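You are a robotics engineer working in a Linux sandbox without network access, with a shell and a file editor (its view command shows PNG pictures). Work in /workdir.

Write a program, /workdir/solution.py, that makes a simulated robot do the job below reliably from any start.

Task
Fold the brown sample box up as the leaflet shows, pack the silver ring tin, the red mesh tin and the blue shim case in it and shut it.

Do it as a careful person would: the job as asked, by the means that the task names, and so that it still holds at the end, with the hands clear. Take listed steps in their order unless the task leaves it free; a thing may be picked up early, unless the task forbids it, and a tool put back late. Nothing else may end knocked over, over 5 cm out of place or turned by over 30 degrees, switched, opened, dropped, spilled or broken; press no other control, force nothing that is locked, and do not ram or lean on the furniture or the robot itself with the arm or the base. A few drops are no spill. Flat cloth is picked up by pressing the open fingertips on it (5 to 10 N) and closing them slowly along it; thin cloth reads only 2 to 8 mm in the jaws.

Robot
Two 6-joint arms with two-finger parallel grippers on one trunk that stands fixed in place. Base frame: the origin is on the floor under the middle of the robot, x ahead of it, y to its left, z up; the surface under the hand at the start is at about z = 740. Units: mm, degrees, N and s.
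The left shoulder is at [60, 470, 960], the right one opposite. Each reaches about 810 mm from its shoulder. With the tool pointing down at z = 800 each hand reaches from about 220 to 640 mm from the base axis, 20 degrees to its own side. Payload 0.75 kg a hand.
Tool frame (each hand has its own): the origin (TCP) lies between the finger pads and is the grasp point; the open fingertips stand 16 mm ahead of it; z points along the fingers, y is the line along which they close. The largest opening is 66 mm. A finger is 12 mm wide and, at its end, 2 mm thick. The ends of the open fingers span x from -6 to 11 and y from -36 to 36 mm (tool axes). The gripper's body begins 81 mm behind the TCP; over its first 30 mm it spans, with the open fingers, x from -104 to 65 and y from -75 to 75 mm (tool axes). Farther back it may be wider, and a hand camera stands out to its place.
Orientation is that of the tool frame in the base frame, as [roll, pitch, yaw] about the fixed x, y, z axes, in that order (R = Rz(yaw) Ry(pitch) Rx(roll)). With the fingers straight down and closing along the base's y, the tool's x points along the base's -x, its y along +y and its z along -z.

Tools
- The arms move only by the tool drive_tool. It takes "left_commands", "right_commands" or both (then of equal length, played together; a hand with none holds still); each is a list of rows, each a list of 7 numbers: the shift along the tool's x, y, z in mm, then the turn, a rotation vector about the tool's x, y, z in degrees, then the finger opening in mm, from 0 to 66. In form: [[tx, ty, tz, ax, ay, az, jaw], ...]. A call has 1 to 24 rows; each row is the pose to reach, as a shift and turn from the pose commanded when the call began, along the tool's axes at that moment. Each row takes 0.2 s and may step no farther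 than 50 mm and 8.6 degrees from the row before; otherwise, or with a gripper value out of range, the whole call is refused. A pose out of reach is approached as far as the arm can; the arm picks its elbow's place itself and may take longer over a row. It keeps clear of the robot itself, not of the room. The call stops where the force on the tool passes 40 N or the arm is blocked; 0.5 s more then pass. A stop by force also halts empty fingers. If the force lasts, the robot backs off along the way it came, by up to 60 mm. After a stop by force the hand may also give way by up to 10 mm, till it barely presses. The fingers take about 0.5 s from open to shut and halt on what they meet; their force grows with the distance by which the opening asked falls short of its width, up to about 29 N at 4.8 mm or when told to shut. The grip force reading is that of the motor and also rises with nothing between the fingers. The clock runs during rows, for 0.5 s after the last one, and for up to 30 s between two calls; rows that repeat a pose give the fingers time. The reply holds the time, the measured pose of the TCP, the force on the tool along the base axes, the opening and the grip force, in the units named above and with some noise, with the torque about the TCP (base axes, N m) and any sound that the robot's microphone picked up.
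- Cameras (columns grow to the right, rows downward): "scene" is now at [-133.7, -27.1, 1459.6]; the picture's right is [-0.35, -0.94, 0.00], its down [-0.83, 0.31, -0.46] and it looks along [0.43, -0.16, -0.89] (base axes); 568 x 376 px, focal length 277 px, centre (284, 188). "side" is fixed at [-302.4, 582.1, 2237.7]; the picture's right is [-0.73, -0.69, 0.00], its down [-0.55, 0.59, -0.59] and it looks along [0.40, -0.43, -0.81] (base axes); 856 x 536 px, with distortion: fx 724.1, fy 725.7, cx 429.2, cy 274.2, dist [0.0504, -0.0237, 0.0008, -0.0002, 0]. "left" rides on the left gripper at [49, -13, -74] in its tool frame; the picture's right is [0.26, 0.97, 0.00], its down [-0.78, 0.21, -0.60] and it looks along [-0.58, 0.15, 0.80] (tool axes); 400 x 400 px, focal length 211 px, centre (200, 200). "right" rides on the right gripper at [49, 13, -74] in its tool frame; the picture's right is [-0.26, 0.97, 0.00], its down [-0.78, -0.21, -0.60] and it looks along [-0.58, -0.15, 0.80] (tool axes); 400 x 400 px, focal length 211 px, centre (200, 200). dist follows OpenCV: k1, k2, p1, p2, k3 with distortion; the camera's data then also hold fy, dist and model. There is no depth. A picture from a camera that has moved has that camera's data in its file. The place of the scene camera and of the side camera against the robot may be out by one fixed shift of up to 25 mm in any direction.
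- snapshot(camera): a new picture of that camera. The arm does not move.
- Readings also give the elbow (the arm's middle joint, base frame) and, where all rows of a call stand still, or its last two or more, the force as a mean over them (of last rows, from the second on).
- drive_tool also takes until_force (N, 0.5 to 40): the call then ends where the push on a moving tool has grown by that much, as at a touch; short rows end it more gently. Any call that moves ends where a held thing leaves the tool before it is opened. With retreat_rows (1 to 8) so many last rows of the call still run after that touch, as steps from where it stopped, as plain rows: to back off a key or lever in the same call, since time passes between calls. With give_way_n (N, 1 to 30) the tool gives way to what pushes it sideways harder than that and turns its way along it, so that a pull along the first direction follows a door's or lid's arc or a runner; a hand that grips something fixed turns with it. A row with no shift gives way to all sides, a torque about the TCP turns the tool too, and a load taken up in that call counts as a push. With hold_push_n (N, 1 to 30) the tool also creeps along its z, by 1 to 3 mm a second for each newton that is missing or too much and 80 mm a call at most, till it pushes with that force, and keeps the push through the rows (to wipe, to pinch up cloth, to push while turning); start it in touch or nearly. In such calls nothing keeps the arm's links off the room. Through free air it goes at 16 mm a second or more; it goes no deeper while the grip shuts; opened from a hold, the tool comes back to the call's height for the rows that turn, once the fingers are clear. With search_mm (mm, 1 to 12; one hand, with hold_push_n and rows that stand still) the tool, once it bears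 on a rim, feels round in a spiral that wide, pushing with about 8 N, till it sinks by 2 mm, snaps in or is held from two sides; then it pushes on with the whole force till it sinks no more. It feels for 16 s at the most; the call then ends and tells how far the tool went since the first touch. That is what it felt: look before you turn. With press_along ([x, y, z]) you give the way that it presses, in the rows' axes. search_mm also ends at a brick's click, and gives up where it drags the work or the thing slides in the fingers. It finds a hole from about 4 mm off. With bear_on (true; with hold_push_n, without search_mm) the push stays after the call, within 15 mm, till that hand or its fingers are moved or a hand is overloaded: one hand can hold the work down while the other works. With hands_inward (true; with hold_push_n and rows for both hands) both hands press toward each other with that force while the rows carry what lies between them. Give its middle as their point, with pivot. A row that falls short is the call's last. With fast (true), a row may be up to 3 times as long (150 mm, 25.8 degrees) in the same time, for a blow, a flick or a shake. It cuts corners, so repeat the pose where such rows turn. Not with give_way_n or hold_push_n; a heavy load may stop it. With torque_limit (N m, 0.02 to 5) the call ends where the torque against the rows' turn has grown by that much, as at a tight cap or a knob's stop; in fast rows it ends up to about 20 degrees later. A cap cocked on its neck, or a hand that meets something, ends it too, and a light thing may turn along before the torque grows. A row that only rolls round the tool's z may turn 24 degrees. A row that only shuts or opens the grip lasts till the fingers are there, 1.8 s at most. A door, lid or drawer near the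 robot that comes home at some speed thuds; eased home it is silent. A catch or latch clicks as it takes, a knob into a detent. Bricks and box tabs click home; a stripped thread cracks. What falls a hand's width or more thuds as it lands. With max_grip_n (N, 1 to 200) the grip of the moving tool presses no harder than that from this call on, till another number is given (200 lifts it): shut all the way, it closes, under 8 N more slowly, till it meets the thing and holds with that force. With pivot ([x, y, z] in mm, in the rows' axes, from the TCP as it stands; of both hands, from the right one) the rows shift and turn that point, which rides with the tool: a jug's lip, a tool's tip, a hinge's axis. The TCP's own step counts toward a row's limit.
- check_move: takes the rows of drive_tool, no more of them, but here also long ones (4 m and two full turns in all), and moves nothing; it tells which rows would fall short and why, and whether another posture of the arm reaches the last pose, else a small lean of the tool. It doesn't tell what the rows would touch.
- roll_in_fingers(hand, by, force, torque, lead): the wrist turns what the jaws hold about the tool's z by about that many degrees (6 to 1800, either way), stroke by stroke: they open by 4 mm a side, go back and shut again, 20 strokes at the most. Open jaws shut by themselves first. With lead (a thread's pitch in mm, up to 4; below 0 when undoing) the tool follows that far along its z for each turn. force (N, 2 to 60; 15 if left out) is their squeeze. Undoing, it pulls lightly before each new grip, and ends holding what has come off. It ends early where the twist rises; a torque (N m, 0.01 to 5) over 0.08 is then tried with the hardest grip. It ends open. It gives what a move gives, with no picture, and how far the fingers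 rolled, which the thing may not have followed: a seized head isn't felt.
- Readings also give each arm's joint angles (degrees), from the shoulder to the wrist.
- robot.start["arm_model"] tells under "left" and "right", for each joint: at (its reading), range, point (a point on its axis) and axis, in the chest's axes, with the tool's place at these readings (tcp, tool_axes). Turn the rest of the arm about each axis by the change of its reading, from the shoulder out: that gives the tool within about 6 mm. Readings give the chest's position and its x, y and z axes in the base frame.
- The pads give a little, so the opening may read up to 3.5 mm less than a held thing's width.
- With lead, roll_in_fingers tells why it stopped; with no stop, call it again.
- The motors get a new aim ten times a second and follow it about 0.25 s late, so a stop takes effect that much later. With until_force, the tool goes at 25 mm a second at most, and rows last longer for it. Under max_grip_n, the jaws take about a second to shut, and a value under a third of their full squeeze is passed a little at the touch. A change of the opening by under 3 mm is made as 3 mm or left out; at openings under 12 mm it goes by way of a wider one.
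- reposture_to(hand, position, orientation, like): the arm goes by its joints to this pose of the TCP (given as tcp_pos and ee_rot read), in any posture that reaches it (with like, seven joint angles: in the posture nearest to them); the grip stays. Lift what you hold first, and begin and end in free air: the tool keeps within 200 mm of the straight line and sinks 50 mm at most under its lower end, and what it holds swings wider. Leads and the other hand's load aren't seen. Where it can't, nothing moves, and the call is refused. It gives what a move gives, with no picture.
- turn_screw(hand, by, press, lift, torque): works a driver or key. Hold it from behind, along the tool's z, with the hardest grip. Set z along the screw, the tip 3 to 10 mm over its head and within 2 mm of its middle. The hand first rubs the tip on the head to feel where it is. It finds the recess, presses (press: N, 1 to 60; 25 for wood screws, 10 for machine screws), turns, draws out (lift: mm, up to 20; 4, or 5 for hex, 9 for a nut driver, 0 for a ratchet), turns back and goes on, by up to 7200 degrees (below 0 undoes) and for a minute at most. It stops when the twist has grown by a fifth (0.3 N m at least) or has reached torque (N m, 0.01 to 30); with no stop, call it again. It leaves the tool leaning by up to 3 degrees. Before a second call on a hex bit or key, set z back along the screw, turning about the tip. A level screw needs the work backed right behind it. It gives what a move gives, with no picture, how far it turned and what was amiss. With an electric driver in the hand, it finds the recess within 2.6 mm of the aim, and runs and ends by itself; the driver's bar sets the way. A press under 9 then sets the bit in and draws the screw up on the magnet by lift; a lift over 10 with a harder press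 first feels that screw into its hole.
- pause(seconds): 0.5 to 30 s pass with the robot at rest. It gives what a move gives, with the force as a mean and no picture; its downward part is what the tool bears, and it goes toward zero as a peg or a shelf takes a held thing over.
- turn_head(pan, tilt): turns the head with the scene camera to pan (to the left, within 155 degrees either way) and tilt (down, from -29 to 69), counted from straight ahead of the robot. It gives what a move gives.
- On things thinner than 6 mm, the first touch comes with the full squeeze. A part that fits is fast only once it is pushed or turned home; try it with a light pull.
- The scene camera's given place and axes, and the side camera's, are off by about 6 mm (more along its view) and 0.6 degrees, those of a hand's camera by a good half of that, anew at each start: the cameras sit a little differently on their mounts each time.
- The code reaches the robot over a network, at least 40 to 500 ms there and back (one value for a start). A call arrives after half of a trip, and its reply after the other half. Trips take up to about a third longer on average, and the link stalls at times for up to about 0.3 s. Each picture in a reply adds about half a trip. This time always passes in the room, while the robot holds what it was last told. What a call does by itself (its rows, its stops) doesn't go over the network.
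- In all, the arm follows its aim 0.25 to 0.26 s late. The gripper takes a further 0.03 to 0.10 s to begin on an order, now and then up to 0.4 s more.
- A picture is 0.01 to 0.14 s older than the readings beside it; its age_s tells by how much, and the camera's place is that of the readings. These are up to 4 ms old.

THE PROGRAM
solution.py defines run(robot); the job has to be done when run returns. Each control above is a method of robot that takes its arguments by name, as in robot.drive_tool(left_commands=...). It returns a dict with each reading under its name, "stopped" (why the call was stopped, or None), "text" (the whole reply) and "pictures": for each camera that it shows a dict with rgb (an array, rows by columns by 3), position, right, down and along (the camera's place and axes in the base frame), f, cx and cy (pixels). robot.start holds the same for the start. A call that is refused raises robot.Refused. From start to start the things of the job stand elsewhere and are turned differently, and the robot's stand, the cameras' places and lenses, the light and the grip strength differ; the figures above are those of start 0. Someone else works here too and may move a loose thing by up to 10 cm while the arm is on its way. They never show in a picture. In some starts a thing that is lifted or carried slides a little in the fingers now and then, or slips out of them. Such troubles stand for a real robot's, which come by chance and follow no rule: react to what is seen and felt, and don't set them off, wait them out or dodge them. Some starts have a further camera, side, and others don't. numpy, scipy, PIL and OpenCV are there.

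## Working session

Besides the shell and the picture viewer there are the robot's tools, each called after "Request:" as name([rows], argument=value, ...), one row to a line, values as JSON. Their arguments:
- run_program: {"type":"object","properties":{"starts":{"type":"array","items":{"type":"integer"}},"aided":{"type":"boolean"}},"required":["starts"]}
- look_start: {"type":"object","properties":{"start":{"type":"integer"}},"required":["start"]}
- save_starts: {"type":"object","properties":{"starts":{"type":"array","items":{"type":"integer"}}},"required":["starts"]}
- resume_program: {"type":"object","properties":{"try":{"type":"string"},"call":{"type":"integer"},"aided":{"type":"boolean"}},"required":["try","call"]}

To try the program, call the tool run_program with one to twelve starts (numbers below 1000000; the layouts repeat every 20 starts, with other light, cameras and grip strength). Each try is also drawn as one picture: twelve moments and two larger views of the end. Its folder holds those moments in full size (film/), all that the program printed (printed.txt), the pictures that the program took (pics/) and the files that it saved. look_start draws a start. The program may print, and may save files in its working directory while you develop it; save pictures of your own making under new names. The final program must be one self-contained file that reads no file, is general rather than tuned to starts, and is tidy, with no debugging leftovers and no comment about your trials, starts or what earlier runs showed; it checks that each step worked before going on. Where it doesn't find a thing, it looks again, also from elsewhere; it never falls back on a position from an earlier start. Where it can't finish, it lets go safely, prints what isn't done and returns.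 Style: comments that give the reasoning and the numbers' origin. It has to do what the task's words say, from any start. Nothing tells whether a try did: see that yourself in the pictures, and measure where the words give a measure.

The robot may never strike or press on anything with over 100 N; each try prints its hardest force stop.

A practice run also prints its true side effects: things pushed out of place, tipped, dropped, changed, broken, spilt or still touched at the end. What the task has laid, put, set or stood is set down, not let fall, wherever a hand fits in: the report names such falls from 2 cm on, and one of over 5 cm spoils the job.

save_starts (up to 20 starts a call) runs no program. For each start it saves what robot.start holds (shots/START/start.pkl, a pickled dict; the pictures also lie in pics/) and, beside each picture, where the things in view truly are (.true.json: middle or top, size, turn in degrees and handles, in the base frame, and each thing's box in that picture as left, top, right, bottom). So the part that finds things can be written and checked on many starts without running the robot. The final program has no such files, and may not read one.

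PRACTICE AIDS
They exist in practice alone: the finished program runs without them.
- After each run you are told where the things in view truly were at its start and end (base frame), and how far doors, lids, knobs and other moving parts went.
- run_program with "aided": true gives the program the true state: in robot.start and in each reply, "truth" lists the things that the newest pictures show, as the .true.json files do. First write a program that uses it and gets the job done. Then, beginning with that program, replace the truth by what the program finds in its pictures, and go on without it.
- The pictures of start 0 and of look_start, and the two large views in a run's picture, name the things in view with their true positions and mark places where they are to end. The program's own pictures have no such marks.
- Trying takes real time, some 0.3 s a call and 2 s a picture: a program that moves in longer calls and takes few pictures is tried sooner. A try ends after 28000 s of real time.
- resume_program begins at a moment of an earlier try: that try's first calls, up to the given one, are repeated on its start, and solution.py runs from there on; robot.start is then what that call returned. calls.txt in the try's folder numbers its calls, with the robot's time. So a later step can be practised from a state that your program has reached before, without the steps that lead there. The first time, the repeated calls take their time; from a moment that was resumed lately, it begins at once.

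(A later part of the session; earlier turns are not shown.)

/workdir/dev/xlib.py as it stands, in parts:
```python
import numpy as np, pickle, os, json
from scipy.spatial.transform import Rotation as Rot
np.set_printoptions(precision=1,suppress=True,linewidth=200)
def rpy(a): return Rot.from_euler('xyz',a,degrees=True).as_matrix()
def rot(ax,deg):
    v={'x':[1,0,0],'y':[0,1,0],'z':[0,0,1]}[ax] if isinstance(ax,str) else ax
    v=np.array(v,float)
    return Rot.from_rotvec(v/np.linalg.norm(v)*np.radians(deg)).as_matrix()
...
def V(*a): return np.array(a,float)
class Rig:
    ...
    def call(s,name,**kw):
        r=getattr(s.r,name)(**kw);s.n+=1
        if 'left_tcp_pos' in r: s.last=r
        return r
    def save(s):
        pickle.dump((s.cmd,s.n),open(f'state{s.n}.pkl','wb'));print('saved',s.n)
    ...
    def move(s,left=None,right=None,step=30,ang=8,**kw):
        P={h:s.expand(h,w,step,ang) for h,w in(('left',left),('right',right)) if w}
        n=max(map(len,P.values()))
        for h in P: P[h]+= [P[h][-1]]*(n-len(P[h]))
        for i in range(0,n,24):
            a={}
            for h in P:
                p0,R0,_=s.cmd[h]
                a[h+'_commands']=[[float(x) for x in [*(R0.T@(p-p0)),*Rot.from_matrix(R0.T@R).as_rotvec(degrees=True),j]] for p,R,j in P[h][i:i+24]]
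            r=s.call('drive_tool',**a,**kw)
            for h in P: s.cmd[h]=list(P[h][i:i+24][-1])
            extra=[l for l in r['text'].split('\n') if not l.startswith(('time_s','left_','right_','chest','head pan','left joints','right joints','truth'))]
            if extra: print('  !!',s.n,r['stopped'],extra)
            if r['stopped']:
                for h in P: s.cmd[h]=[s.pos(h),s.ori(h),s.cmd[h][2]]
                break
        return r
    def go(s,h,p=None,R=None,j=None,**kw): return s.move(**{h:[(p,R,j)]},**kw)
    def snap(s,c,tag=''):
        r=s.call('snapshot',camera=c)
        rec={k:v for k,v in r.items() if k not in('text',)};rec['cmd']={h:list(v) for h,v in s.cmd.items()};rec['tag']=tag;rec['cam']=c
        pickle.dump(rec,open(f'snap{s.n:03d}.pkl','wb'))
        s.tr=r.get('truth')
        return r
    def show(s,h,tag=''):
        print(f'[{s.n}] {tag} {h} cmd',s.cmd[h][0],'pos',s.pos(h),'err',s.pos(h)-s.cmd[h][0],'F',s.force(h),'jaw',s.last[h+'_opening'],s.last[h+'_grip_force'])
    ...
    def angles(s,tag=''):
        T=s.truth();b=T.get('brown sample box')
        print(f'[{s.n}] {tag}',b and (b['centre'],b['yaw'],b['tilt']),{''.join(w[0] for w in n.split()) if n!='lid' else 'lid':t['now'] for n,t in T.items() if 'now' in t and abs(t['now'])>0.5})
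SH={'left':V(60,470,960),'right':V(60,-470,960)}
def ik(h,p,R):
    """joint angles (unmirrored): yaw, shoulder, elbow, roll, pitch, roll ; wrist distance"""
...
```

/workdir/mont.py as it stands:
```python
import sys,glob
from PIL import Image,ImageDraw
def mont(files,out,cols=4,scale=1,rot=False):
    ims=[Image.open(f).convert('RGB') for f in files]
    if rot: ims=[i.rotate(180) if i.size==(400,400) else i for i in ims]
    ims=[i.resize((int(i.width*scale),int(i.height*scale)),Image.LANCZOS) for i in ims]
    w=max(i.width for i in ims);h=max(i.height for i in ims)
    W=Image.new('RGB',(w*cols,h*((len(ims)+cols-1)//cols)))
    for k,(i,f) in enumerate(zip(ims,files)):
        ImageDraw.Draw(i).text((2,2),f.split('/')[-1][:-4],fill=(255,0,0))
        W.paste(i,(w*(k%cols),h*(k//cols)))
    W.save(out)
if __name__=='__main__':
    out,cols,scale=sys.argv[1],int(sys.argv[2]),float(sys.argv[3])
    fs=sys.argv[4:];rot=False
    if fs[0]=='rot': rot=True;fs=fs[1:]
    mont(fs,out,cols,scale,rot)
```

View /workdir/pics/m1.png

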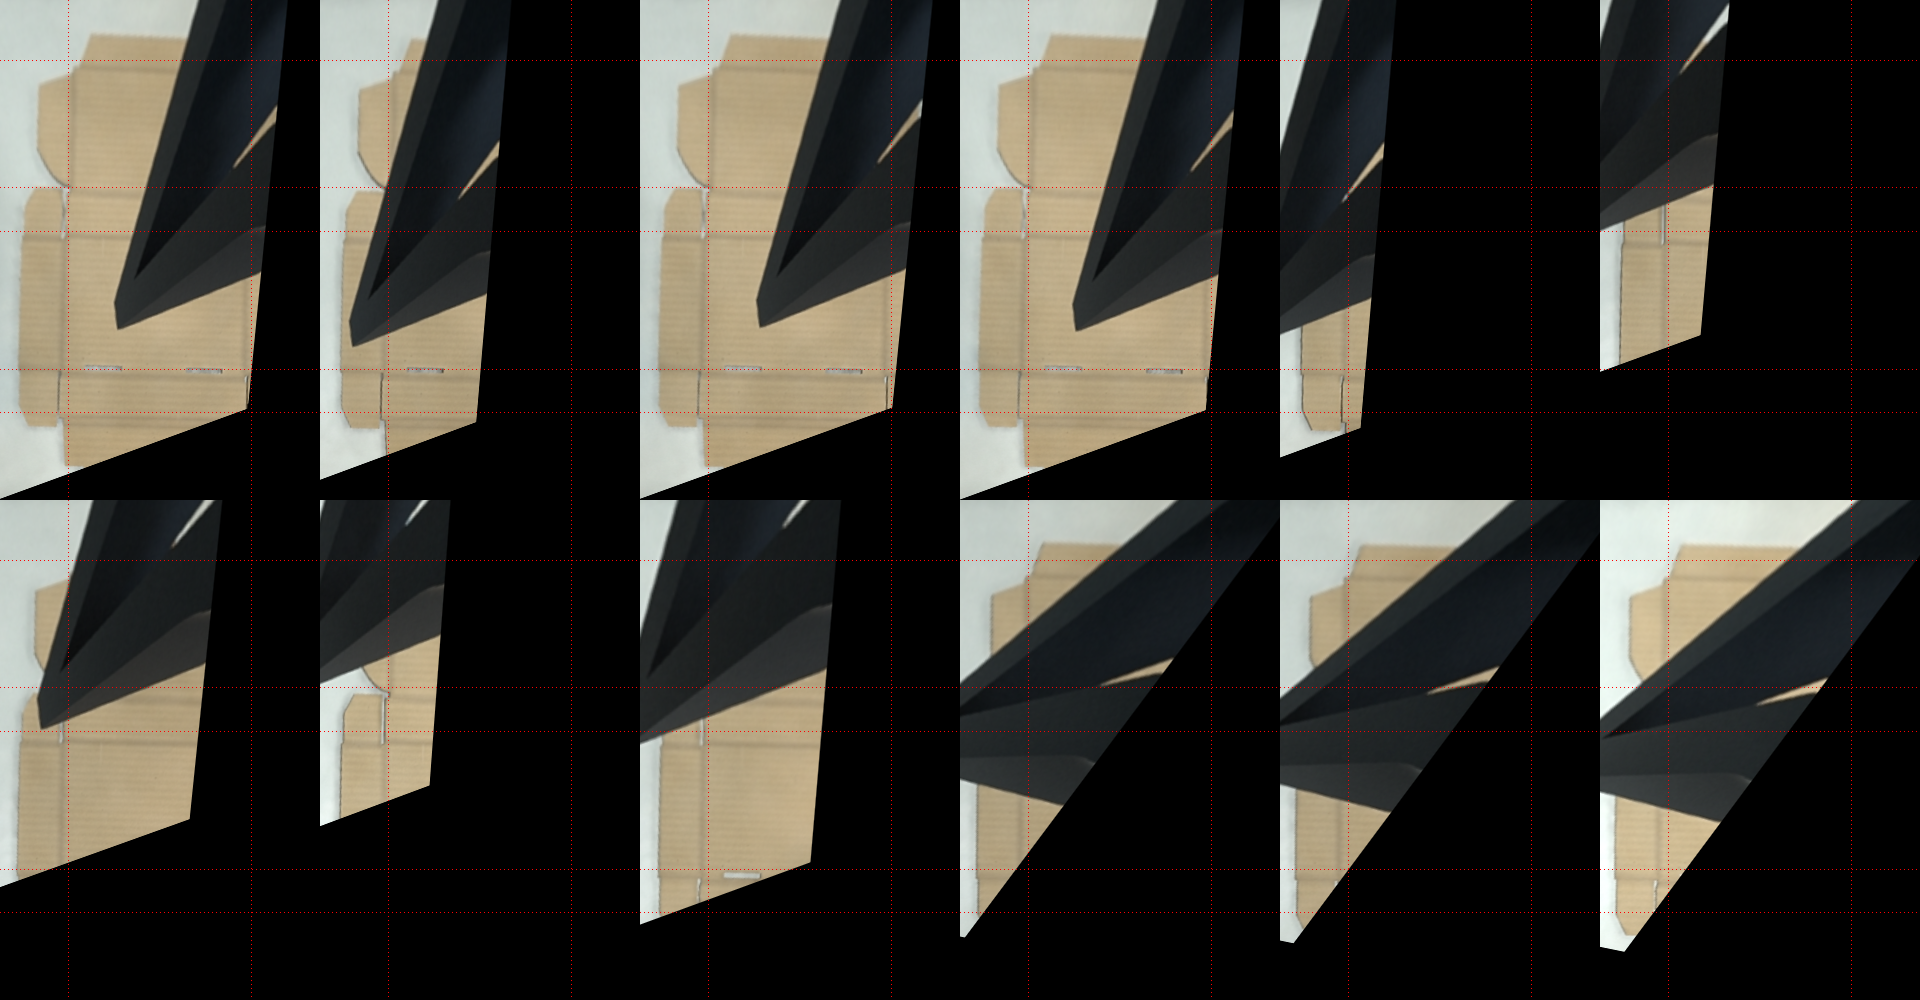

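```bash
cd /workdir; sed -i "s/rec={k:v for k,v in r.items() if k not in('text',)};/rec={k:v for k,v in {**s.last,**r}.items() if k not in('text',)};/; s/        s.tr=r.get('truth')/        s.last={**s.last,'truth':r.get('truth',[])}/" dev/xlib.py
cat > solution.py <<'E'
import sys; sys.path.insert(0,'/workdir/dev')
from xlib import *
def run(robot):
    g=Rig(robot)
    B=rot('z',13.6);o=V(336,-141,740);W=lambda *p:o+B@V(*p)
    g.move(left=[([330,150,1000],D)])
    for p,R in [((370,-150,960),rot('y',20)@D),((300,-150,880),rot('y',25)@D),((400,-130,860),rot('y',25)@D),((500,-110,860),rot('y',25)@D),((400,-180,900),rot('z',90)@rot('y',10)@D),((300,-200,860),rot('z',90)@rot('y',20)@D),((480,-180,860),rot('z',90)@rot('y',20)@D)]:
        print(ik('right',p,R));g.go('right',p,R);g.snap('right')
    RL=rot('z',-65)@rot('y',-38)@D
    RR=B@rot('x',45)@D
    tipL=lambda p:p-16*RL[:,2]
    tipR=lambda p,R=RR:p-16*R[:,2]+33*R[:,1]
    print(ik('left',tipL(W(0,20,3)),RL),ik('right',tipR(W(0,-150,0)),RR))
    g.move(left=[(tipL(W(0,20,100)),RL,0)],right=[(tipR(W(0,-160,100)),RR,66)])
    g.move(left=[(tipL(W(0,20,20)),)],right=[(tipR(W(0,-160,20)),)])
    g.snap('scene');g.snap('right');g.snap('left')
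    for z in (15,10,6,3,0,-3,-6,-9,-12):
        g.move(left=[(tipL(W(0,20,z)),)],right=[(tipR(W(0,-160,max(z,-6))),)]);g.show('left',z);g.show('right',z)
    g.snap('scene');g.snap('right');g.save()
    for v in range(-150,-105,5):
        g.go('right',tipR(W(0,v,-4)));g.show('right',v);g.angles()
    g.snap('right');g.snap('scene');g.save()
    for z in (0,4,8,12,16,20):
        g.go('right',tipR(W(0,-110,z)));g.show('right',z);g.angles()
    g.snap('right');g.snap('scene');g.angles()
E
```

```text
(no output)
```

Request:
run_program(starts=[0], aided=true)

```text
start 0: the program ran to its end; ended at 53 s after 50 calls; force stops 9, the hardest at 66 N; side effects: sample box is still touched; picture: runs/006_start0/film.png
truly, at the start (base frame, mm): brown sample box middle [336.0, -141.0, 741.0], turned -76.0 degrees; silver ring tin middle [269.0, 116.0, 749.0], turned -93.0 degrees; brown sample box inside top [338.0, -141.0, 743.0], turned -76.0 degrees; red mesh tin middle [301.0, -361.0, 749.0], turned -104.0 degrees; blue shim case middle [430.0, 79.0, 749.0], turned -66.0 degrees; brown sample box left back ear middle [398.0, -10.0, 741.0], turned to 0.0 degrees (shut 90.0, open 0.0); brown sample box left side middle [310.0, -31.0, 741.0], turned to 0.0 degrees (shut 90.0, open 0.0); brown sample box left lid wing middle [486.0, 1.0, 741.0], turned to 0.0 degrees (shut 90.0, open 0.0); brown sample box left front ear middle [220.0, -53.0, 741.0], turned to -0.0 degrees (shut 90.0, open 0.0); brown sample box back wall middle [425.0, -120.0, 741.0], turned to -0.0 degrees (shut 90.0, open 0.0); brown sample box right side middle [363.0, -251.0, 741.0], turned to 0.0 degrees (shut 90.0, open 0.0); brown sample box right back ear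 middle [450.0, -230.0, 741.0], turned to 0.0 degrees (shut 90.0, open 0.0); brown sample box lid middle [508.0, -100.0, 741.0], turned to -0.0 degrees (shut 90.0, open 0.0); brown sample box right front ear middle [272.0, -273.0, 741.0], turned to -0.0 degrees (shut 90.0, open 0.0); brown sample box front wall middle [248.0, -162.0, 741.0], turned to -0.0 degrees (shut 90.0, open 0.0); brown sample box wall top middle [224.0, -168.0, 741.0], turned to -0.0 degrees (shut 90.0, open 0.0)
truly, at the end (base frame, mm): brown sample box middle [339.0, -118.0, 742.0], turned -77.0 degrees; silver ring tin middle [269.0, 116.0, 749.0], turned -93.0 degrees; brown sample box inside top [341.0, -118.0, 743.0], turned -77.0 degrees; red mesh tin middle [301.0, -361.0, 749.0], turned -104.0 degrees; blue shim case middle [430.0, 79.0, 749.0], turned -66.0 degrees; brown sample box right side middle [364.0, -228.0, 742.0], turned to 0.0 degrees (shut 90.0, open 0.0); brown sample box back wall middle [427.0, -98.0, 742.0], turned to -0.0 degrees (shut 90.0, open 0.0); brown sample box right front ear middle [273.0, -249.0, 742.0], turned to 0.3 degrees (shut 90.0, open 0.0); brown sample box front wall middle [250.0, -138.0, 742.0], turned to 0.0 degrees (shut 90.0, open 0.0); brown sample box left side middle [314.0, -8.0, 742.0], turned to 0.0 degrees (shut 90.0, open 0.0); brown sample box right back ear middle [452.0, -208.0, 742.0], turned to 0.1 degrees (shut 90.0, open 0.0); brown sample box wall top middle [226.0, -143.0, 742.0], turned to 0.0 degrees (shut 90.0, open 0.0); brown sample box left back ear middle [402.0, 12.0, 742.0], turned to 0.0 degrees (shut 90.0, open 0.0); brown sample box inner wall middle [202.0, -149.0, 742.0], turned to 0.0 degrees (shut 90.0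, open 0.0); brown sample box left front ear middle [223.0, -28.0, 742.0], turned to 0.0 degrees (shut 90.0, open 0.0); brown sample box lid middle [511.0, -79.0, 741.0], turned to 0.0 degrees (shut 90.0, open 0.0)
truly, parts that move: brown sample box left back ear turns from 90 (shut) to 0 (open) degrees: 0 at the start, 0 to 0 on the way, 0 at the end; brown sample box left side turns from 90 (shut) to 0 (open) degrees: 0 at the start, 0 to 0 on the way, 0 at the end; brown sample box left lid wing turns from 90 (shut) to 0 (open) degrees: 0 at the start, 0 to 0 on the way, 0 at the end; brown sample box left front ear turns from 90 (shut) to 0 (open) degrees: -0 at the start, -0 to -0 on the way, 0 at the end; brown sample box back wall turns from 90 (shut) to 0 (open) degrees: -0 at the start, -0 to -0 on the way, -0 at the end; brown sample box right side turns from 90 (shut) to 0 (open) degrees: 0 at the start, -0.1 to 0 on the way, 0 at the end; brown sample box right back ear turns from 90 (shut) to 0 (open) degrees: 0 at the start, 0 to 0.1 on the way, 0.1 at the end; brown sample box lid turns from 90 (shut) to 0 (open) degrees: -0 at the start, -0 to -0 on the way, 0 at the end
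  0.9  0.7] jaw 65.7 0.0
[38]  ([341.0, -150.0, 741.0], -76.0, 0) {}
  !! 39 stopped in row 2 (right hand): the force on the tool passed its limit at 66 N (the readings are from after the stop); the commanded pose is now the measured one ['stops so far: 8, the hardest at 66 N', 'stopped in row 2 (right hand): the force on the tool passed its limit at 66 N (the readings are from after the stop); the commanded pose is now the measured one']
[39] -115 right cmd [ 358.7 -279.5  783.3] pos [ 358.7 -279.5  783.3] err [0. 0. 0.] F [0.7 1.  0.3] jaw 65.7 0.0
[39]  ([341.0, -150.0, 742.0], -76.0, 0) {}
  !! 40 stopped in row 2 (right hand): the force on the tool passed its limit at 44 N (the readings are from after the stop); the commanded pose is now the measured one ['stops so far: 9, the hardest at 66 N', 'stopped in row 2 (right hand): the force on the tool passed its limit at 44 N (the readings are from after the stop); the commanded pose is now the measured one']
[40] -110 right cmd [ 362.8 -275.5  783.3] pos [ 362.8 -275.5  783.3] err [0. 0. 0.] F [-1.   0.1  0.8] jaw 65.7 0.1
[40]  ([341.0, -150.0, 741.0], -76.0, 0) {}
saved 42
  !! 43 None ['stops so far: 9, the hardest at 66 N']
[43] 0 right cmd [ 359.  -236.2  774.6] pos [ 365.9 -243.9  783.7] err [ 6.9 -7.7  9.1] F [-5.2 -7.4 15.4] jaw 65.0 0.0
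[43]  ([340.0, -121.0, 742.0], -76.0, 0) {}
  !! 44 None ['stops so far: 9, the hardest at 66 N']
[44] 4 right cmd [ 359.  -236.2  778.6] pos [ 366.1 -243.6  783.6] err [ 7.1 -7.4  5. ] F [-1.5 -5.5  8.5] jaw 65.0 0.0
[44]  ([341.0, -121.0, 742.0], -76.0, 0) {}
  !! 45 None ['stops so far: 9, the hardest at 66 N']
[45] 8 right cmd [ 359.  -236.2  782.6] pos [ 365.8 -243.3  783.7] err [ 6.8 -7.1  1.1] F [ 2.8 -3.   1.8] jaw 65.4 0.1
[45]  ([341.0, -121.0, 742.0], -76.0, 0) {}
  !! 46 None ['stops so far: 9, the hardest at 66 N']
[46] 12 right cmd [ 359.  -236.2  786.6] pos [ 362.1 -240.7  783.7] err [ 3.1 -4.5 -2.9] F [ 3.4 -1.  -3.8] jaw 65.9 0.0
[46]  ([339.0, -118.0, 742.0], -77.0, 0) {}
  !! 47 None ['stops so far: 9, the hardest at 66 N']
[47] 16 right cmd [ 359.  -236.2  790.6] pos [ 360.8 -238.6  785.8] err [ 1.8 -2.4 -4.8] F [ 4.9  0.7 -6. ] jaw 65.9 0.1
[47]  ([339.0, -118.0, 742.0], -77.0, 0) {}
  !! 48 None ['stops so far: 9, the hardest at 66 N']
[48] 20 right cmd [ 359.  -236.2  794.6] pos [ 361.4 -238.1  790.3] err [ 2.4 -1.9 -4.3] F [ 5.8  1.2 -6.1] jaw 65.9 0.1
[48]  ([339.0, -118.0, 742.0], -77.0, 0) {}
[50]  ([339.0, -118.0, 742.0], -77.0, 0) {}
```

```bash
cd /workdir; r=$(ls -d runs/* | tail -1); cat $r/printed.txt | cut -c1-170 | head -40;  python3 mont.py pics/m1.png 4 1.2 rot $(ls $r/pics/*right.png | tail -4) $(ls $r/pics/*scene.png | tail -2)
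```

```text
(array([40.2, 29.2, 69.3, 12.9, 96.8, 40. ]), np.float64(529.894449182675))
(array([44.6, 27. , 90.5, 17.5, 81.2, 39. ]), np.float64(466.7740078860352))
(array([38.7, 45.6, 61. , 15.3, 93.3, 36.9]), np.float64(549.8386930211021))
(array([ 34.5,  71.4,  11.3,  15.6, 117.4,  39.2]), np.float64(641.2569017814251))
  !! 8 None ['right hand out of reach, approached as far as the arm can: row 3 (row 3: joint 2 at its end (1 is at the shoulder); short by 15.0 mm and 0.0 degrees)']
(array([ 43.7,  26.8,  83.5,  -7.4,  76.8, -44.2]), np.float64(489.6236664363089))
(array([ 54.6,  21.7, 102.5, -12. ,  72.7, -30.1]), np.float64(423.9942926232477))
(array([ 40.5,  47.2,  56.7, -15.1,  89.4, -47.6]), np.float64(559.0210954539613))
(array([-65.5,  53.3,  73.1,   1. ,  15.6,  -1.4]), np.float64(520.071279810792)) (array([  9.6,  31.9, 120.9,  62.5,  52.7, -55.1]), np.float64(349.27370036965215))
[21] 15 left cmd [ 327.1 -112.6  767.6] pos [ 328.5 -110.1  769.9] err [1.4 2.5 2.3] F [-4.4  9.   3.7] jaw 0.0 22.5
[21] 15 right cmd [ 370.8 -284.8  789.6] pos [ 333.9 -290.6  793.4] err [-36.9  -5.8   3.8] F [-0.9 -0.2  2.8] jaw 65.9 0.1
[22] 10 left cmd [ 327.1 -112.6  762.6] pos [ 328.2 -110.2  764.5] err [1.1 2.4 1.9] F [-6.  10.1  3.4] jaw 0.0 22.3
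[22] 10 right cmd [ 370.8 -284.8  784.6] pos [ 333.2 -290.7  788.3] err [-37.6  -5.9   3.7] F [-1.2 -0.1  4.8] jaw 65.9 0.0
[23] 6 left cmd [ 327.1 -112.6  758.6] pos [ 328.4 -110.7  761.8] err [1.3 1.9 3.2] F [-3.8  9.4  4.1] jaw 0.0 22.3
[23] 6 right cmd [ 370.8 -284.8  780.6] pos [ 332.8 -290.8  784.2] err [-38.   -6.    3.6] F [-1.9 -0.2  3.1] jaw 65.9 0.0
[24] 3 left cmd [ 327.1 -112.6  755.6] pos [ 328.9 -111.8  760.7] err [1.8 0.8 5.1] F [-3.9 10.2  5.8] jaw 0.0 22.4
[24] 3 right cmd [ 370.8 -284.8  777.6] pos [ 332.7 -291.   782.1] err [-38.1  -6.2   4.5] F [-3.7 -1.4  9.2] jaw 65.5 0.1
[25] 0 left cmd [ 327.1 -112.6  752.6] pos [ 329.6 -113.2  760.8] err [ 2.5 -0.6  8.2] F [-4.1  9.7  6.6] jaw 0.0 22.0
[25] 0 right cmd [ 370.8 -284.8  774.6] pos [ 332.9 -291.4  781.8] err [-37.9  -6.6   7.2] F [-5.4 -4.3 18.3] jaw 64.5 0.0
[26] -3 left cmd [ 327.1 -112.6  749.6] pos [ 330.1 -114.6  760.7] err [ 3.  -2.  11.1] F [-3.9  8.4  7.9] jaw 0.0 22.5
[26] -3 right cmd [ 370.8 -284.8  771.6] pos [ 333.5 -292.3  781.5] err [-37.3  -7.5   9.9] F [-8.1 -6.8 25.5] jaw 63.8 0.1
[27] -6 left cmd [ 327.1 -112.6  746.6] pos [ 330.8 -116.2  760.5] err [ 3.7 -3.6 13.9] F [-3.9  9.9  9.7] jaw 0.0 22.3
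[27] -6 right cmd [ 370.8 -284.8  768.6] pos [ 333.7 -292.7  781.3] err [-37.1  -7.9  12.7] F [-11.6 -10.4  33.7] jaw 63.1 0.1
[28] -9 left cmd [ 327.1 -112.6  743.6] pos [ 331.2 -117.1  760.3] err [ 4.1 -4.5 16.7] F [-4.7 13.3 11.5] jaw 0.0 22.6
[28] -9 right cmd [ 370.8 -284.8  768.6] pos [ 333.8 -292.8  781.2] err [-37.   -8.   12.6] F [-10.5  -9.7  34.4] jaw 63.1 0.0
[29] -12 left cmd [ 327.1 -112.6  740.6] pos [ 331.9 -118.6  760.4] err [ 4.8 -6.  19.8] F [-5.4 12.1 12.3] jaw 0.0 21.8
[29] -12 right cmd [ 370.8 -284.8  768.6] pos [ 333.8 -292.8  781.2] err [-37.   -8.   12.6] F [-10.4 -10.   33.6] jaw 63.1 0.1
saved 31
  !! 32 stopped in row 1 (right hand): the force on the tool passed its limit at 44 N (the readings are from after the stop); the commanded pose is now the measured one [
[32] -150 right cmd [ 333.7 -292.   782.2] pos [ 333.7 -292.   782.2] err [0. 0. 0.] F [-2.   0.3  3.1] jaw 65.4 0.2
[32]  ([341.0, -150.0, 742.0], -76.0, 0) {}
  !! 33 stopped in row 2 (right hand): the force on the tool passed its limit at 48 N (the readings are from after the stop); the commanded pose is now the measured one [
[33] -145 right cmd [ 334.8 -292.3  782.5] pos [ 334.8 -292.3  782.5] err [0. 0. 0.] F [-0.1 -1.5  4.4] jaw 65.2 0.1
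[33]  ([340.0, -150.0, 741.0], -76.0, 0) {}
  !! 34 stopped in row 2 (right hand): the force on the tool passed its limit at 44 N (the readings are from after the stop); the commanded pose is now the measured one [
[34] -140 right cmd [ 340.  -290.5  782.5] pos [ 340.  -290.5  782.5] err [0. 0. 0.] F [-1.7 -0.7  4.8] jaw 65.2 0.0
[34]  ([340.0, -150.0, 742.0], -76.0, 0) {}
  !! 35 stopped in row 2 (right hand): the force on the tool passed its limit at 48 N (the readings are from after the stop); the commanded pose is now the measured one [
[35] -135 right cmd [ 343.  -289.5  782.7] pos [ 343.  -289.5  782.7] err [0. 0. 0.] F [0.9 0.3 0. ] jaw 65.4 0.1
[35]  ([340.0, -150.0, 742.0], -76.0, 0) {}
```

View /workdir/pics/m1.png

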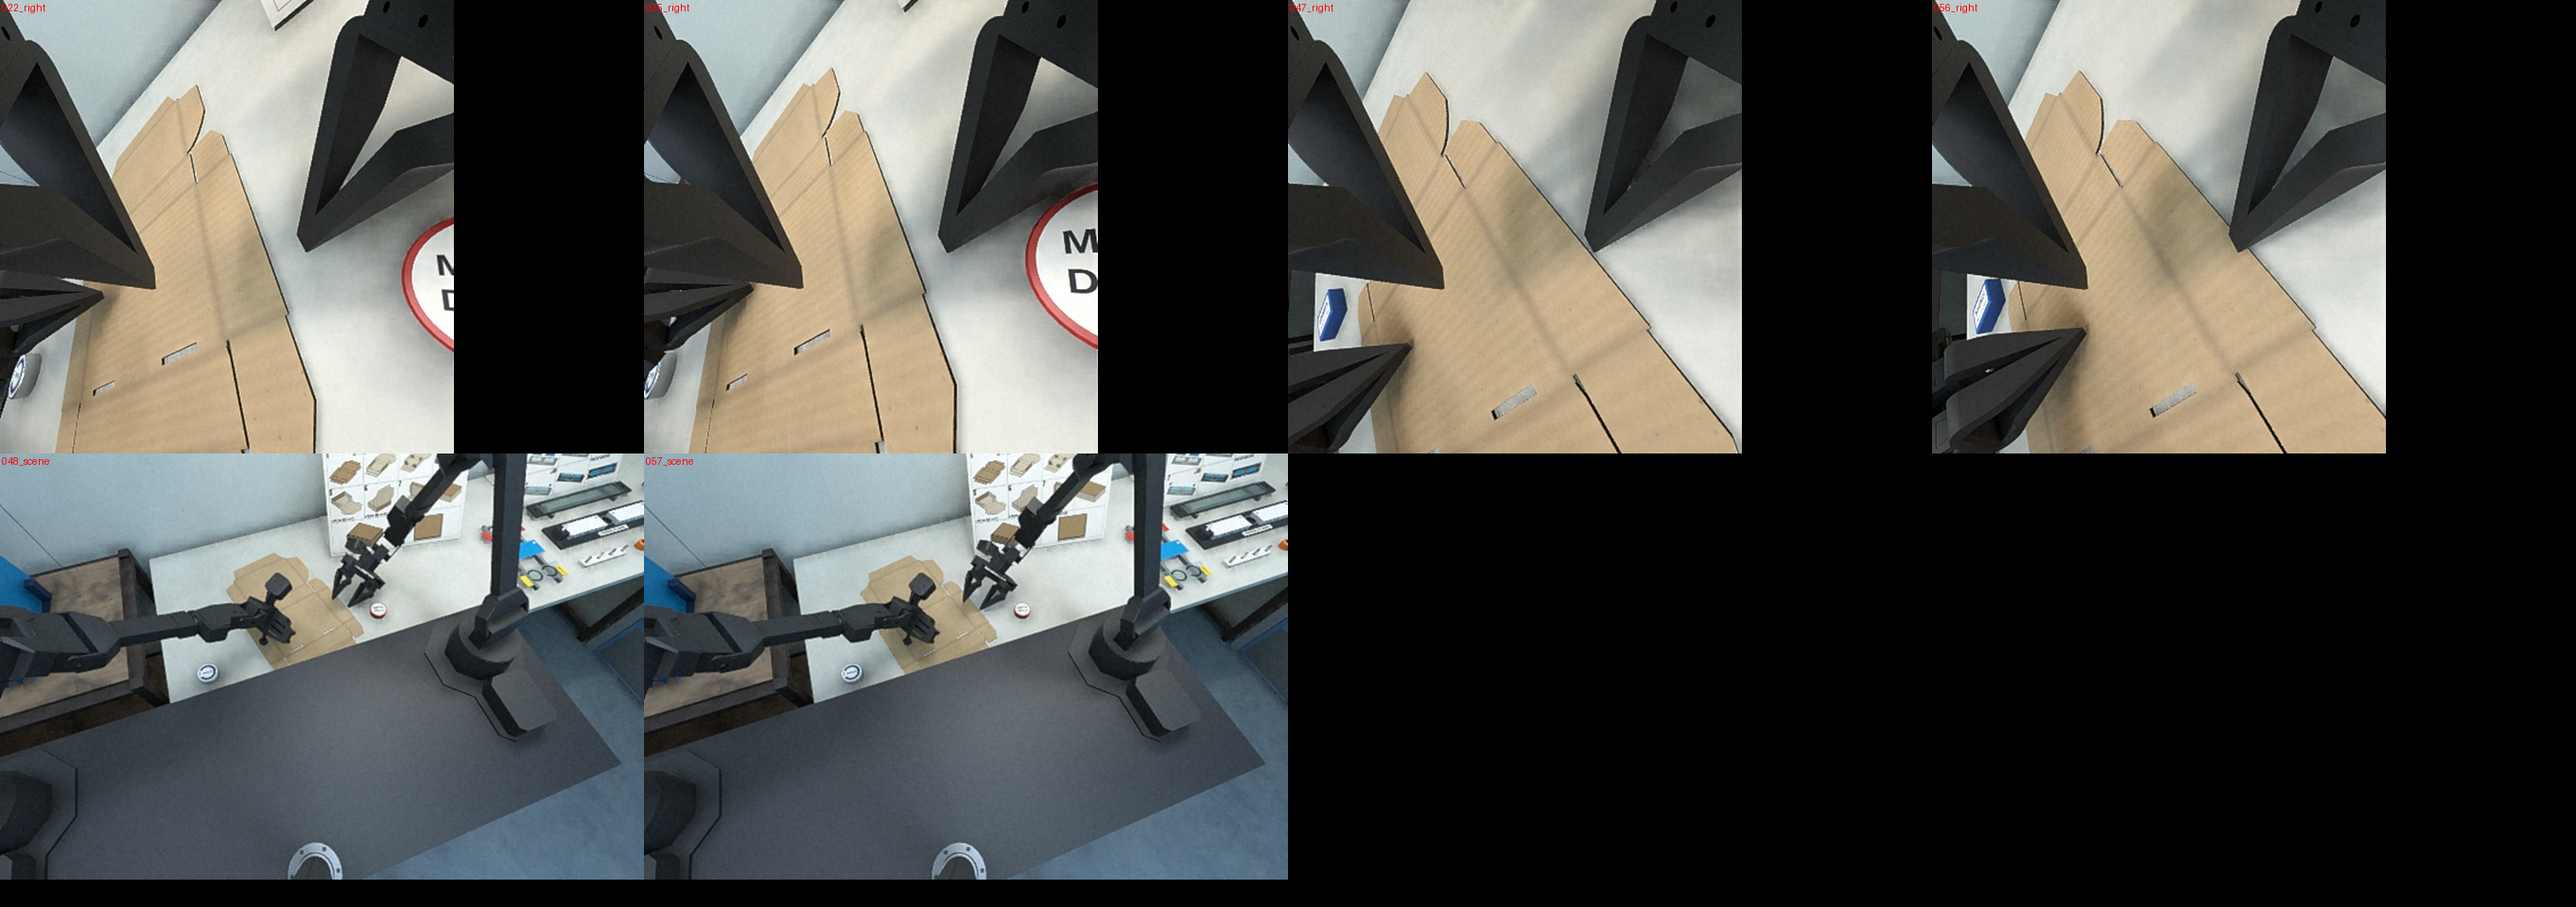

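```bash
cd /workdir; python3 - <<'E'
s=open('dev/xlib.py').read()
s=s.replace("        if 'left_tcp_pos' in r: s.last=r\n","        if 'left_tcp_pos' in r: s.last=r\n")
s=s.replace("            a={}\n","""            a={}
            for h in P:
                for p,R,j in P[h][i:i+24]:
                    q,d=ik(h,p,R)
                    assert d<592 and q[1]<68 and q[2]<176 and q[4]<124 and abs(q[5])<173,(h,p,q,d)
""")
s=s.replace("            if extra: print('  !!',s.n,r['stopped'],extra)\n","""            extra=[e[:110] for e in extra if not e.startswith('stops so')]
            if extra: print('  !!',s.n,extra)
            s.log.append((s.n,{h:list(v) for h,v in s.cmd.items()},{k:v for k,v in r.items() if k not in('text','pictures')}));pickle.dump(s.log,open('log.pkl','wb'))
""")
s=s.replace("import numpy as np, pickle, os, json\n","import numpy as np, pickle, os, json, builtins\nLOGF=[None]\ndef print(*a):\n    builtins.print(*a,file=open('log.txt','a') if os.path.exists('.link') else None)\n")
s+='''
def fk(h,q):
    """pose, and each joint's (point, axis)"""
    R1=rot('z',q[0]);a=np.radians(q[1]+11.31);S=SH[h]
    E=S+R1@V(305.9*np.sin(a),0,305.9*np.cos(a));F=R1@rot('y',q[1]+q[2]-90);Wr=E+300*F[:,0]
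    F4=F@rot('x',q[3]);G=F4@rot('y',q[4]);z=G[:,0];x=G@rot('x',q[5])@V(0,0,-1)
    R=np.stack([x,np.cross(z,x),z],1)
    return Wr+199.8*z,R,[(S,V(0,0,1)),(S,R1[:,1]),(E,R1[:,1]),(Wr,F[:,0]),(Wr,F4[:,1]),(Wr,z)]
def jac(h,q,pt=None):
    p,R,js=fk(h,q);p=p if pt is None else pt
    return np.array([np.r_[np.cross(a,p-o)/1000,a] for o,a in js]).T
'''
open('dev/xlib.py','w').write(s)
E
cat > solution.py <<'E'
import sys; sys.path.insert(0,'/workdir/dev')
from xlib import *
def run(robot):
    g=Rig(robot);rng=np.random.default_rng(1)
    g.move(left=[([300,150,1000],D)])
    for h,other in (('right','left'),('left','right')):
        n=0
        while n<16:
            p=V(rng.uniform(300,480),rng.uniform(-230,-60) if h=='right' else rng.uniform(-120,60),rng.uniform(820,920))
            R=rot('x',rng.uniform(-10,40)*(1 if h=='right' else -1))@rot('z',rng.uniform(-30,110)*(1 if h=='right' else -1))@rot('y',rng.uniform(-15,25))@D
            q,d=ik(h,p,R)
            if not(d<570 and q[1]<62 and 25<q[4]<115 and abs(q[5])<150 and p[0]-200*R[0,2]<520): continue
            g.go(h,p,R);g.snap(h);n+=1
            dp=rng.normal(size=3)*4
            g.go(h,p+dp)
        g.go(h,[300,-350 if h=='right' else 150,1000],D)
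    for j in (66,50,35,20,10,0):
        g.move(left=[(None,None,j)]*4,right=[(None,None,j)]*4);g.snap('left','jaw');g.snap('right','jaw')
    g.move(right=[([380,-150,950],D,66)],left=[([380,10,950],rot('z',-90)@rot('y',-50)@D,66)])
    for yaw in (0,45,90,135,180):
        g.go('right',None,rot('z',yaw)@D);g.snap('left','finger')
    g.go('right',None,rot('z',90)@D,0);g.go('right');g.snap('left','finger')
E
```

```text
(no output)
```

Request:
run_program(starts=[13])

```text
start 13: the program ran to its end; ended at 140 s after 131 calls; force stops 0; side effects: none; picture: runs/007_start13/film.png
truly, at the start (base frame, mm): brown sample box middle [374.0, -135.0, 741.0], turned -95.0 degrees; silver ring tin middle [300.0, 104.0, 749.0], turned -88.0 degrees; brown sample box inside top [376.0, -135.0, 743.0], turned -95.0 degrees; red mesh tin middle [312.0, -331.0, 749.0], turned -108.0 degrees; blue shim case middle [373.0, 88.0, 749.0], turned -101.0 degrees; brown sample box right side middle [364.0, -247.0, 741.0], turned to 0.0 degrees (shut 90.0, open 0.0); brown sample box right back ear middle [453.0, -256.0, 741.0], turned to 0.0 degrees (shut 90.0, open 0.0); brown sample box right front ear middle [271.0, -238.0, 741.0], turned to -0.0 degrees (shut 90.0, open 0.0); brown sample box back wall middle [465.0, -143.0, 741.0], turned to -0.0 degrees (shut 90.0, open 0.0); brown sample box right lid wing middle [543.0, -254.0, 741.0], turned to 0.0 degrees (shut 90.0, open 0.0); brown sample box left front ear middle [293.0, -13.0, 741.0], turned to -0.0 degrees (shut 90.0, open 0.0); brown sample box left side middle [385.0, -22.0, 741.0], turned to 0.0 degrees (shut 90.0, open 0.0); brown sample box front wall middle [284.0, -126.0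, 741.0], turned to -0.0 degrees (shut 90.0, open 0.0); brown sample box lid middle [550.0, -151.0, 741.0], turned to -0.0 degrees (shut 90.0, open 0.0); brown sample box left back ear middle [475.0, -31.0, 741.0], turned to 0.0 degrees (shut 90.0, open 0.0); brown sample box wall top middle [259.0, -124.0, 741.0], turned to -0.0 degrees (shut 90.0, open 0.0)
truly, at the end (base frame, mm): brown sample box middle [374.0, -135.0, 741.0], turned -95.0 degrees; silver ring tin middle [300.0, 104.0, 749.0], turned -88.0 degrees; brown sample box inside top [376.0, -135.0, 743.0], turned -95.0 degrees; red mesh tin middle [312.0, -331.0, 749.0], turned -108.0 degrees; blue shim case middle [373.0, 88.0, 749.0], turned -101.0 degrees; brown sample box left side middle [385.0, -22.0, 741.0], turned to 0.0 degrees (shut 90.0, open 0.0); brown sample box left front ear middle [293.0, -13.0, 741.0], turned to -0.0 degrees (shut 90.0, open 0.0); brown sample box back wall middle [465.0, -143.0, 741.0], turned to -0.0 degrees (shut 90.0, open 0.0); brown sample box left back ear middle [475.0, -31.0, 741.0], turned to 0.0 degrees (shut 90.0, open 0.0); brown sample box front wall middle [284.0, -126.0, 741.0], turned to -0.0 degrees (shut 90.0, open 0.0); brown sample box right side middle [364.0, -247.0, 741.0], turned to 0.0 degrees (shut 90.0, open 0.0); brown sample box wall top middle [259.0, -124.0, 741.0], turned to -0.0 degrees (shut 90.0, open 0.0); brown sample box right back ear middle [453.0, -256.0, 741.0], turned to 0.0 degrees (shut 90.0, open 0.0); brown sample box right front ear middle [271.0, -238.0, 741.0], turned to -0.0 degrees (shut 90.0, open 0.0); brown sample box inner wall middle [235.0, -121.0, 741.0], turned to 0.0 degrees (shut 90.0, open 0.0); brown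 sample box lid middle [550.0, -151.0, 741.0], turned to -0.0 degrees (shut 90.0, open 0.0)
truly, parts that move: brown sample box right side turns from 90 (shut) to 0 (open) degrees: 0 at the start, 0 to 0 on the way, 0 at the end; brown sample box right back ear turns from 90 (shut) to 0 (open) degrees: 0 at the start, 0 to 0 on the way, 0 at the end; brown sample box right front ear turns from 90 (shut) to 0 (open) degrees: -0 at the start, -0 to -0 on the way, -0 at the end; brown sample box back wall turns from 90 (shut) to 0 (open) degrees: -0 at the start, -0 to -0 on the way, -0 at the end; brown sample box right lid wing turns from 90 (shut) to 0 (open) degrees: 0 at the start, 0 to 0 on the way, 0 at the end; brown sample box left front ear turns from 90 (shut) to 0 (open) degrees: -0 at the start, -0 to -0 on the way, -0 at the end; brown sample box left side turns from 90 (shut) to 0 (open) degrees: 0 at the start, 0 to 0 on the way, 0 at the end; brown sample box front wall turns from 90 (shut) to 0 (open) degrees: -0 at the start, -0 to -0 on the way, -0 at the end
```

```bash
cd /workdir; r=$(ls -d runs/* | tail -1); cat $r/log.txt | cut -c1-170 | head -10;  python3 mont.py pics/m1.png 3 1.5 rot $(ls $r/pics/*left.png | tail -6); python3 - <<'E'
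import sys;sys.path.insert(0,'dev')
from xlib import *
import glob
np.set_printoptions(precision=2)
L=pickle.load(open(sorted(glob.glob('runs/*'))[-1]+'/log.pkl','rb'))
prev={}
for n,cmd,r in L[:14]+L[36:46]:
    h='right' if n<50 else 'left'
    qc=ik(h,*cmd[h][:2])[0];qr=ik(h,V(*r[h+'_tcp_pos']),rpy(r[h+'_ee_rot']))[0]
    tau=jac(h,qr).T@np.r_[r[h+'_wrist_force'],r[h+'_ft_torque']]
    print(n,h[0],'mv',np.round(qc-prev.get(h,qc),1),'err',qr-qc,'tau',tau)
    prev[h]=qc
print(qr,r[h+'_joint angles'],ik('right',V(*r['right_tcp_pos']),rpy(r['right_ee_rot'])),r['right_joint angles'])
E
```

```text
1 r mv [0. 0. 0. 0. 0. 0.] err [ 0.02 -0.04  0.07 -0.05 -0.12  0.02] tau [-0.    0.08 -0.74 -0.03 -0.51  0.  ]
2 r mv [  9.6  23.1   9.   51.1 -45.5 -42.3] err [-0.35 -0.58  0.22 -1.41  0.35  0.76] tau [ 0.72 -0.23  1.91 -0.29  1.27  0.  ]
4 r mv [ 0.4 -0.2  0.  -0.2 -0.1  0.6] err [-0.34 -0.19  0.01 -0.92  0.21  0.38] tau [ 0.33  0.18  1.11 -0.25  0.54 -0.08]
5 r mv [ 13.9 -12.    3.4 -44.5  13.6 -18.1] err [-0.2   0.96 -0.38 -0.55 -0.08  0.76] tau [-0.48  0.21 -2.36  0.01 -1.67  0.11]
7 r mv [-0.3  0.4 -0.3  0.  -0.  -0.3] err [ 0.06  0.51  0.1  -0.75  0.03  0.64] tau [ 0.3   0.58  0.21  0.2  -0.13  0.1 ]
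8 r mv [-10.5   8.1 -15.7  -1.6  36.7  33.9] err [ 0.13 -0.03 -0.26 -0.52  0.03 -0.45] tau [ 0.2   0.59  2.48 -0.13  1.42 -0.13]
10 r mv [ 0.2 -2.3  3.9  0.1 -1.7  0.1] err [-0.15  1.4  -1.18 -0.46  0.41 -0.41] tau [-0.55  0.14 -2.43 -0.31 -1.75 -0.1 ]
11 r mv [-11.1 -14.4  17.2  18.1 -23.8  30.5] err [ 0.35  0.91 -0.62 -0.34  0.23 -0.32] tau [-0.28  0.24 -1.89  0.03 -1.32 -0.13]
13 r mv [ 1.1  0.3 -1.  -0.1  0.2  1.4] err [-0.37  0.56  0.4  -0.06  0.06 -0.38] tau [-0.23  1.06  0.99 -0.38  0.08 -0.08]
14 r mv [ 22.   23.7 -26.1 -28.   27.2 -38.1] err [-0.11 -0.45  0.29 -0.26 -0.12  0.67] tau [-0.5   0.22  2.33 -0.01  1.56  0.08]
16 r mv [ 0.2 -0.   0.8  0.1 -0.8  0.3] err [-0.3  -0.19 -0.57 -0.52  0.36  0.28] tau [-0.5  -0.91 -0.59 -0.25  0.11  0.02]
17 r mv [ -7.4  -1.   -7.5  -4.1  -4.3 -32.4] err [ 0.26  1.15  0.16 -0.24  0.34  0.56] tau [ 0.27  1.52  0.75  0.27 -0.13  0.08]
19 r mv [-0.4 -0.5  0.3 -0.1  0.1 -0.4] err [ 0.48  1.56 -0.13 -0.15  0.05  0.5 ] tau [ 0.26  1.29  0.28  0.22 -0.54  0.09]
20 r mv [-18.3 -31.2  50.9  46.1 -41.  -52.7] err [ 0.21  0.62 -0.56 -1.01  0.17  0.51] tau [-0.68  0.37 -1.5   0.11 -1.01  0.05]
54 l mv [0. 0. 0. 0. 0. 0.] err [ 0.38 -0.5   0.6  -0.18 -0.26 -0.21] tau [-0.04  0.54  3.    0.09  1.98 -0.12]
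56 l mv [ 0.4 -2.4  3.6 -0.2 -1.1  0.8] err [-0.04  1.24 -0.74  0.27  0.08 -0.12] tau [ 0.42 -0.18 -3.21 -0.12 -2.28 -0.07]
57 l mv [  5.6   1.6  -4.3  -3.1  -4.5 -13.1] err [-0.22 -0.12  0.43  0.    0.34  0.23] tau [-0.09  0.69  2.1   0.3   1.39  0.12]
59 l mv [ 0.7  0.9  0.6 -0.6 -1.3  1.3] err [-0.15 -0.52 -0.38  0.24  0.39 -0.26] tau [ 0.09 -1.84 -1.72 -0.16 -0.56 -0.02]
60 l mv [ -4.  -10.9  19.   -9.6  -1.1 -27.8] err [ 0.28  0.81 -0.38  0.1   0.09  0.63] tau [ 0.52  0.57 -2.09  0.05 -1.52  0.16]
62 l mv [-0.3  0.2 -0.3  0.1 -0.1 -0.3] err [ 0.46  0.49  0.04 -0.14  0.05  0.59] tau [ 0.86  0.51 -1.41  0.17 -1.11  0.1 ]
63 l mv [  0.4  17.4 -38.5   5.6  13.3  28.1] err [-0.15 -0.86  1.42 -0.13 -0.41 -0.37] tau [-0.83  1.28  3.45  0.11  2.56 -0.06]
65 l mv [-0.6 -1.7  2.8 -0.  -1.3 -0.1] err [ 0.31  0.98 -0.49 -0.08  0.28 -0.14] tau [ 1.66 -0.36 -3.01  0.07 -2.54 -0.03]
66 l mv [-10.2   1.3  13.7  11.7 -16.6 -88.6] err [ 0.21 -0.12 -1.23  0.14  0.78  0.16] tau [ 0.4  -1.73 -1.26  0.02 -0.35  0.02]
68 l mv [-0.3  0.6 -2.6  0.4  2.  -0.7] err [ 0.44 -0.31  0.26  0.06  0.2   0.24] tau [ 0.57  0.75  3.01  0.22  1.94 -0.01]
[-61.45  42.33  70.52  -7.52  47.34 -51.79] [61.5, 42.4, 0.0, 70.5, 7.6, 47.3, 51.8] (array([ 26.29, -15.76, 118.51,   0.23,  77.48,  25.74]), np.float64(359.58874149515157)) [26.3, -15.6, 0.0, 118.4, 0.2, 77.5, 25.7]cat: runs/007_start13/log.txt: No such file or directory
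```

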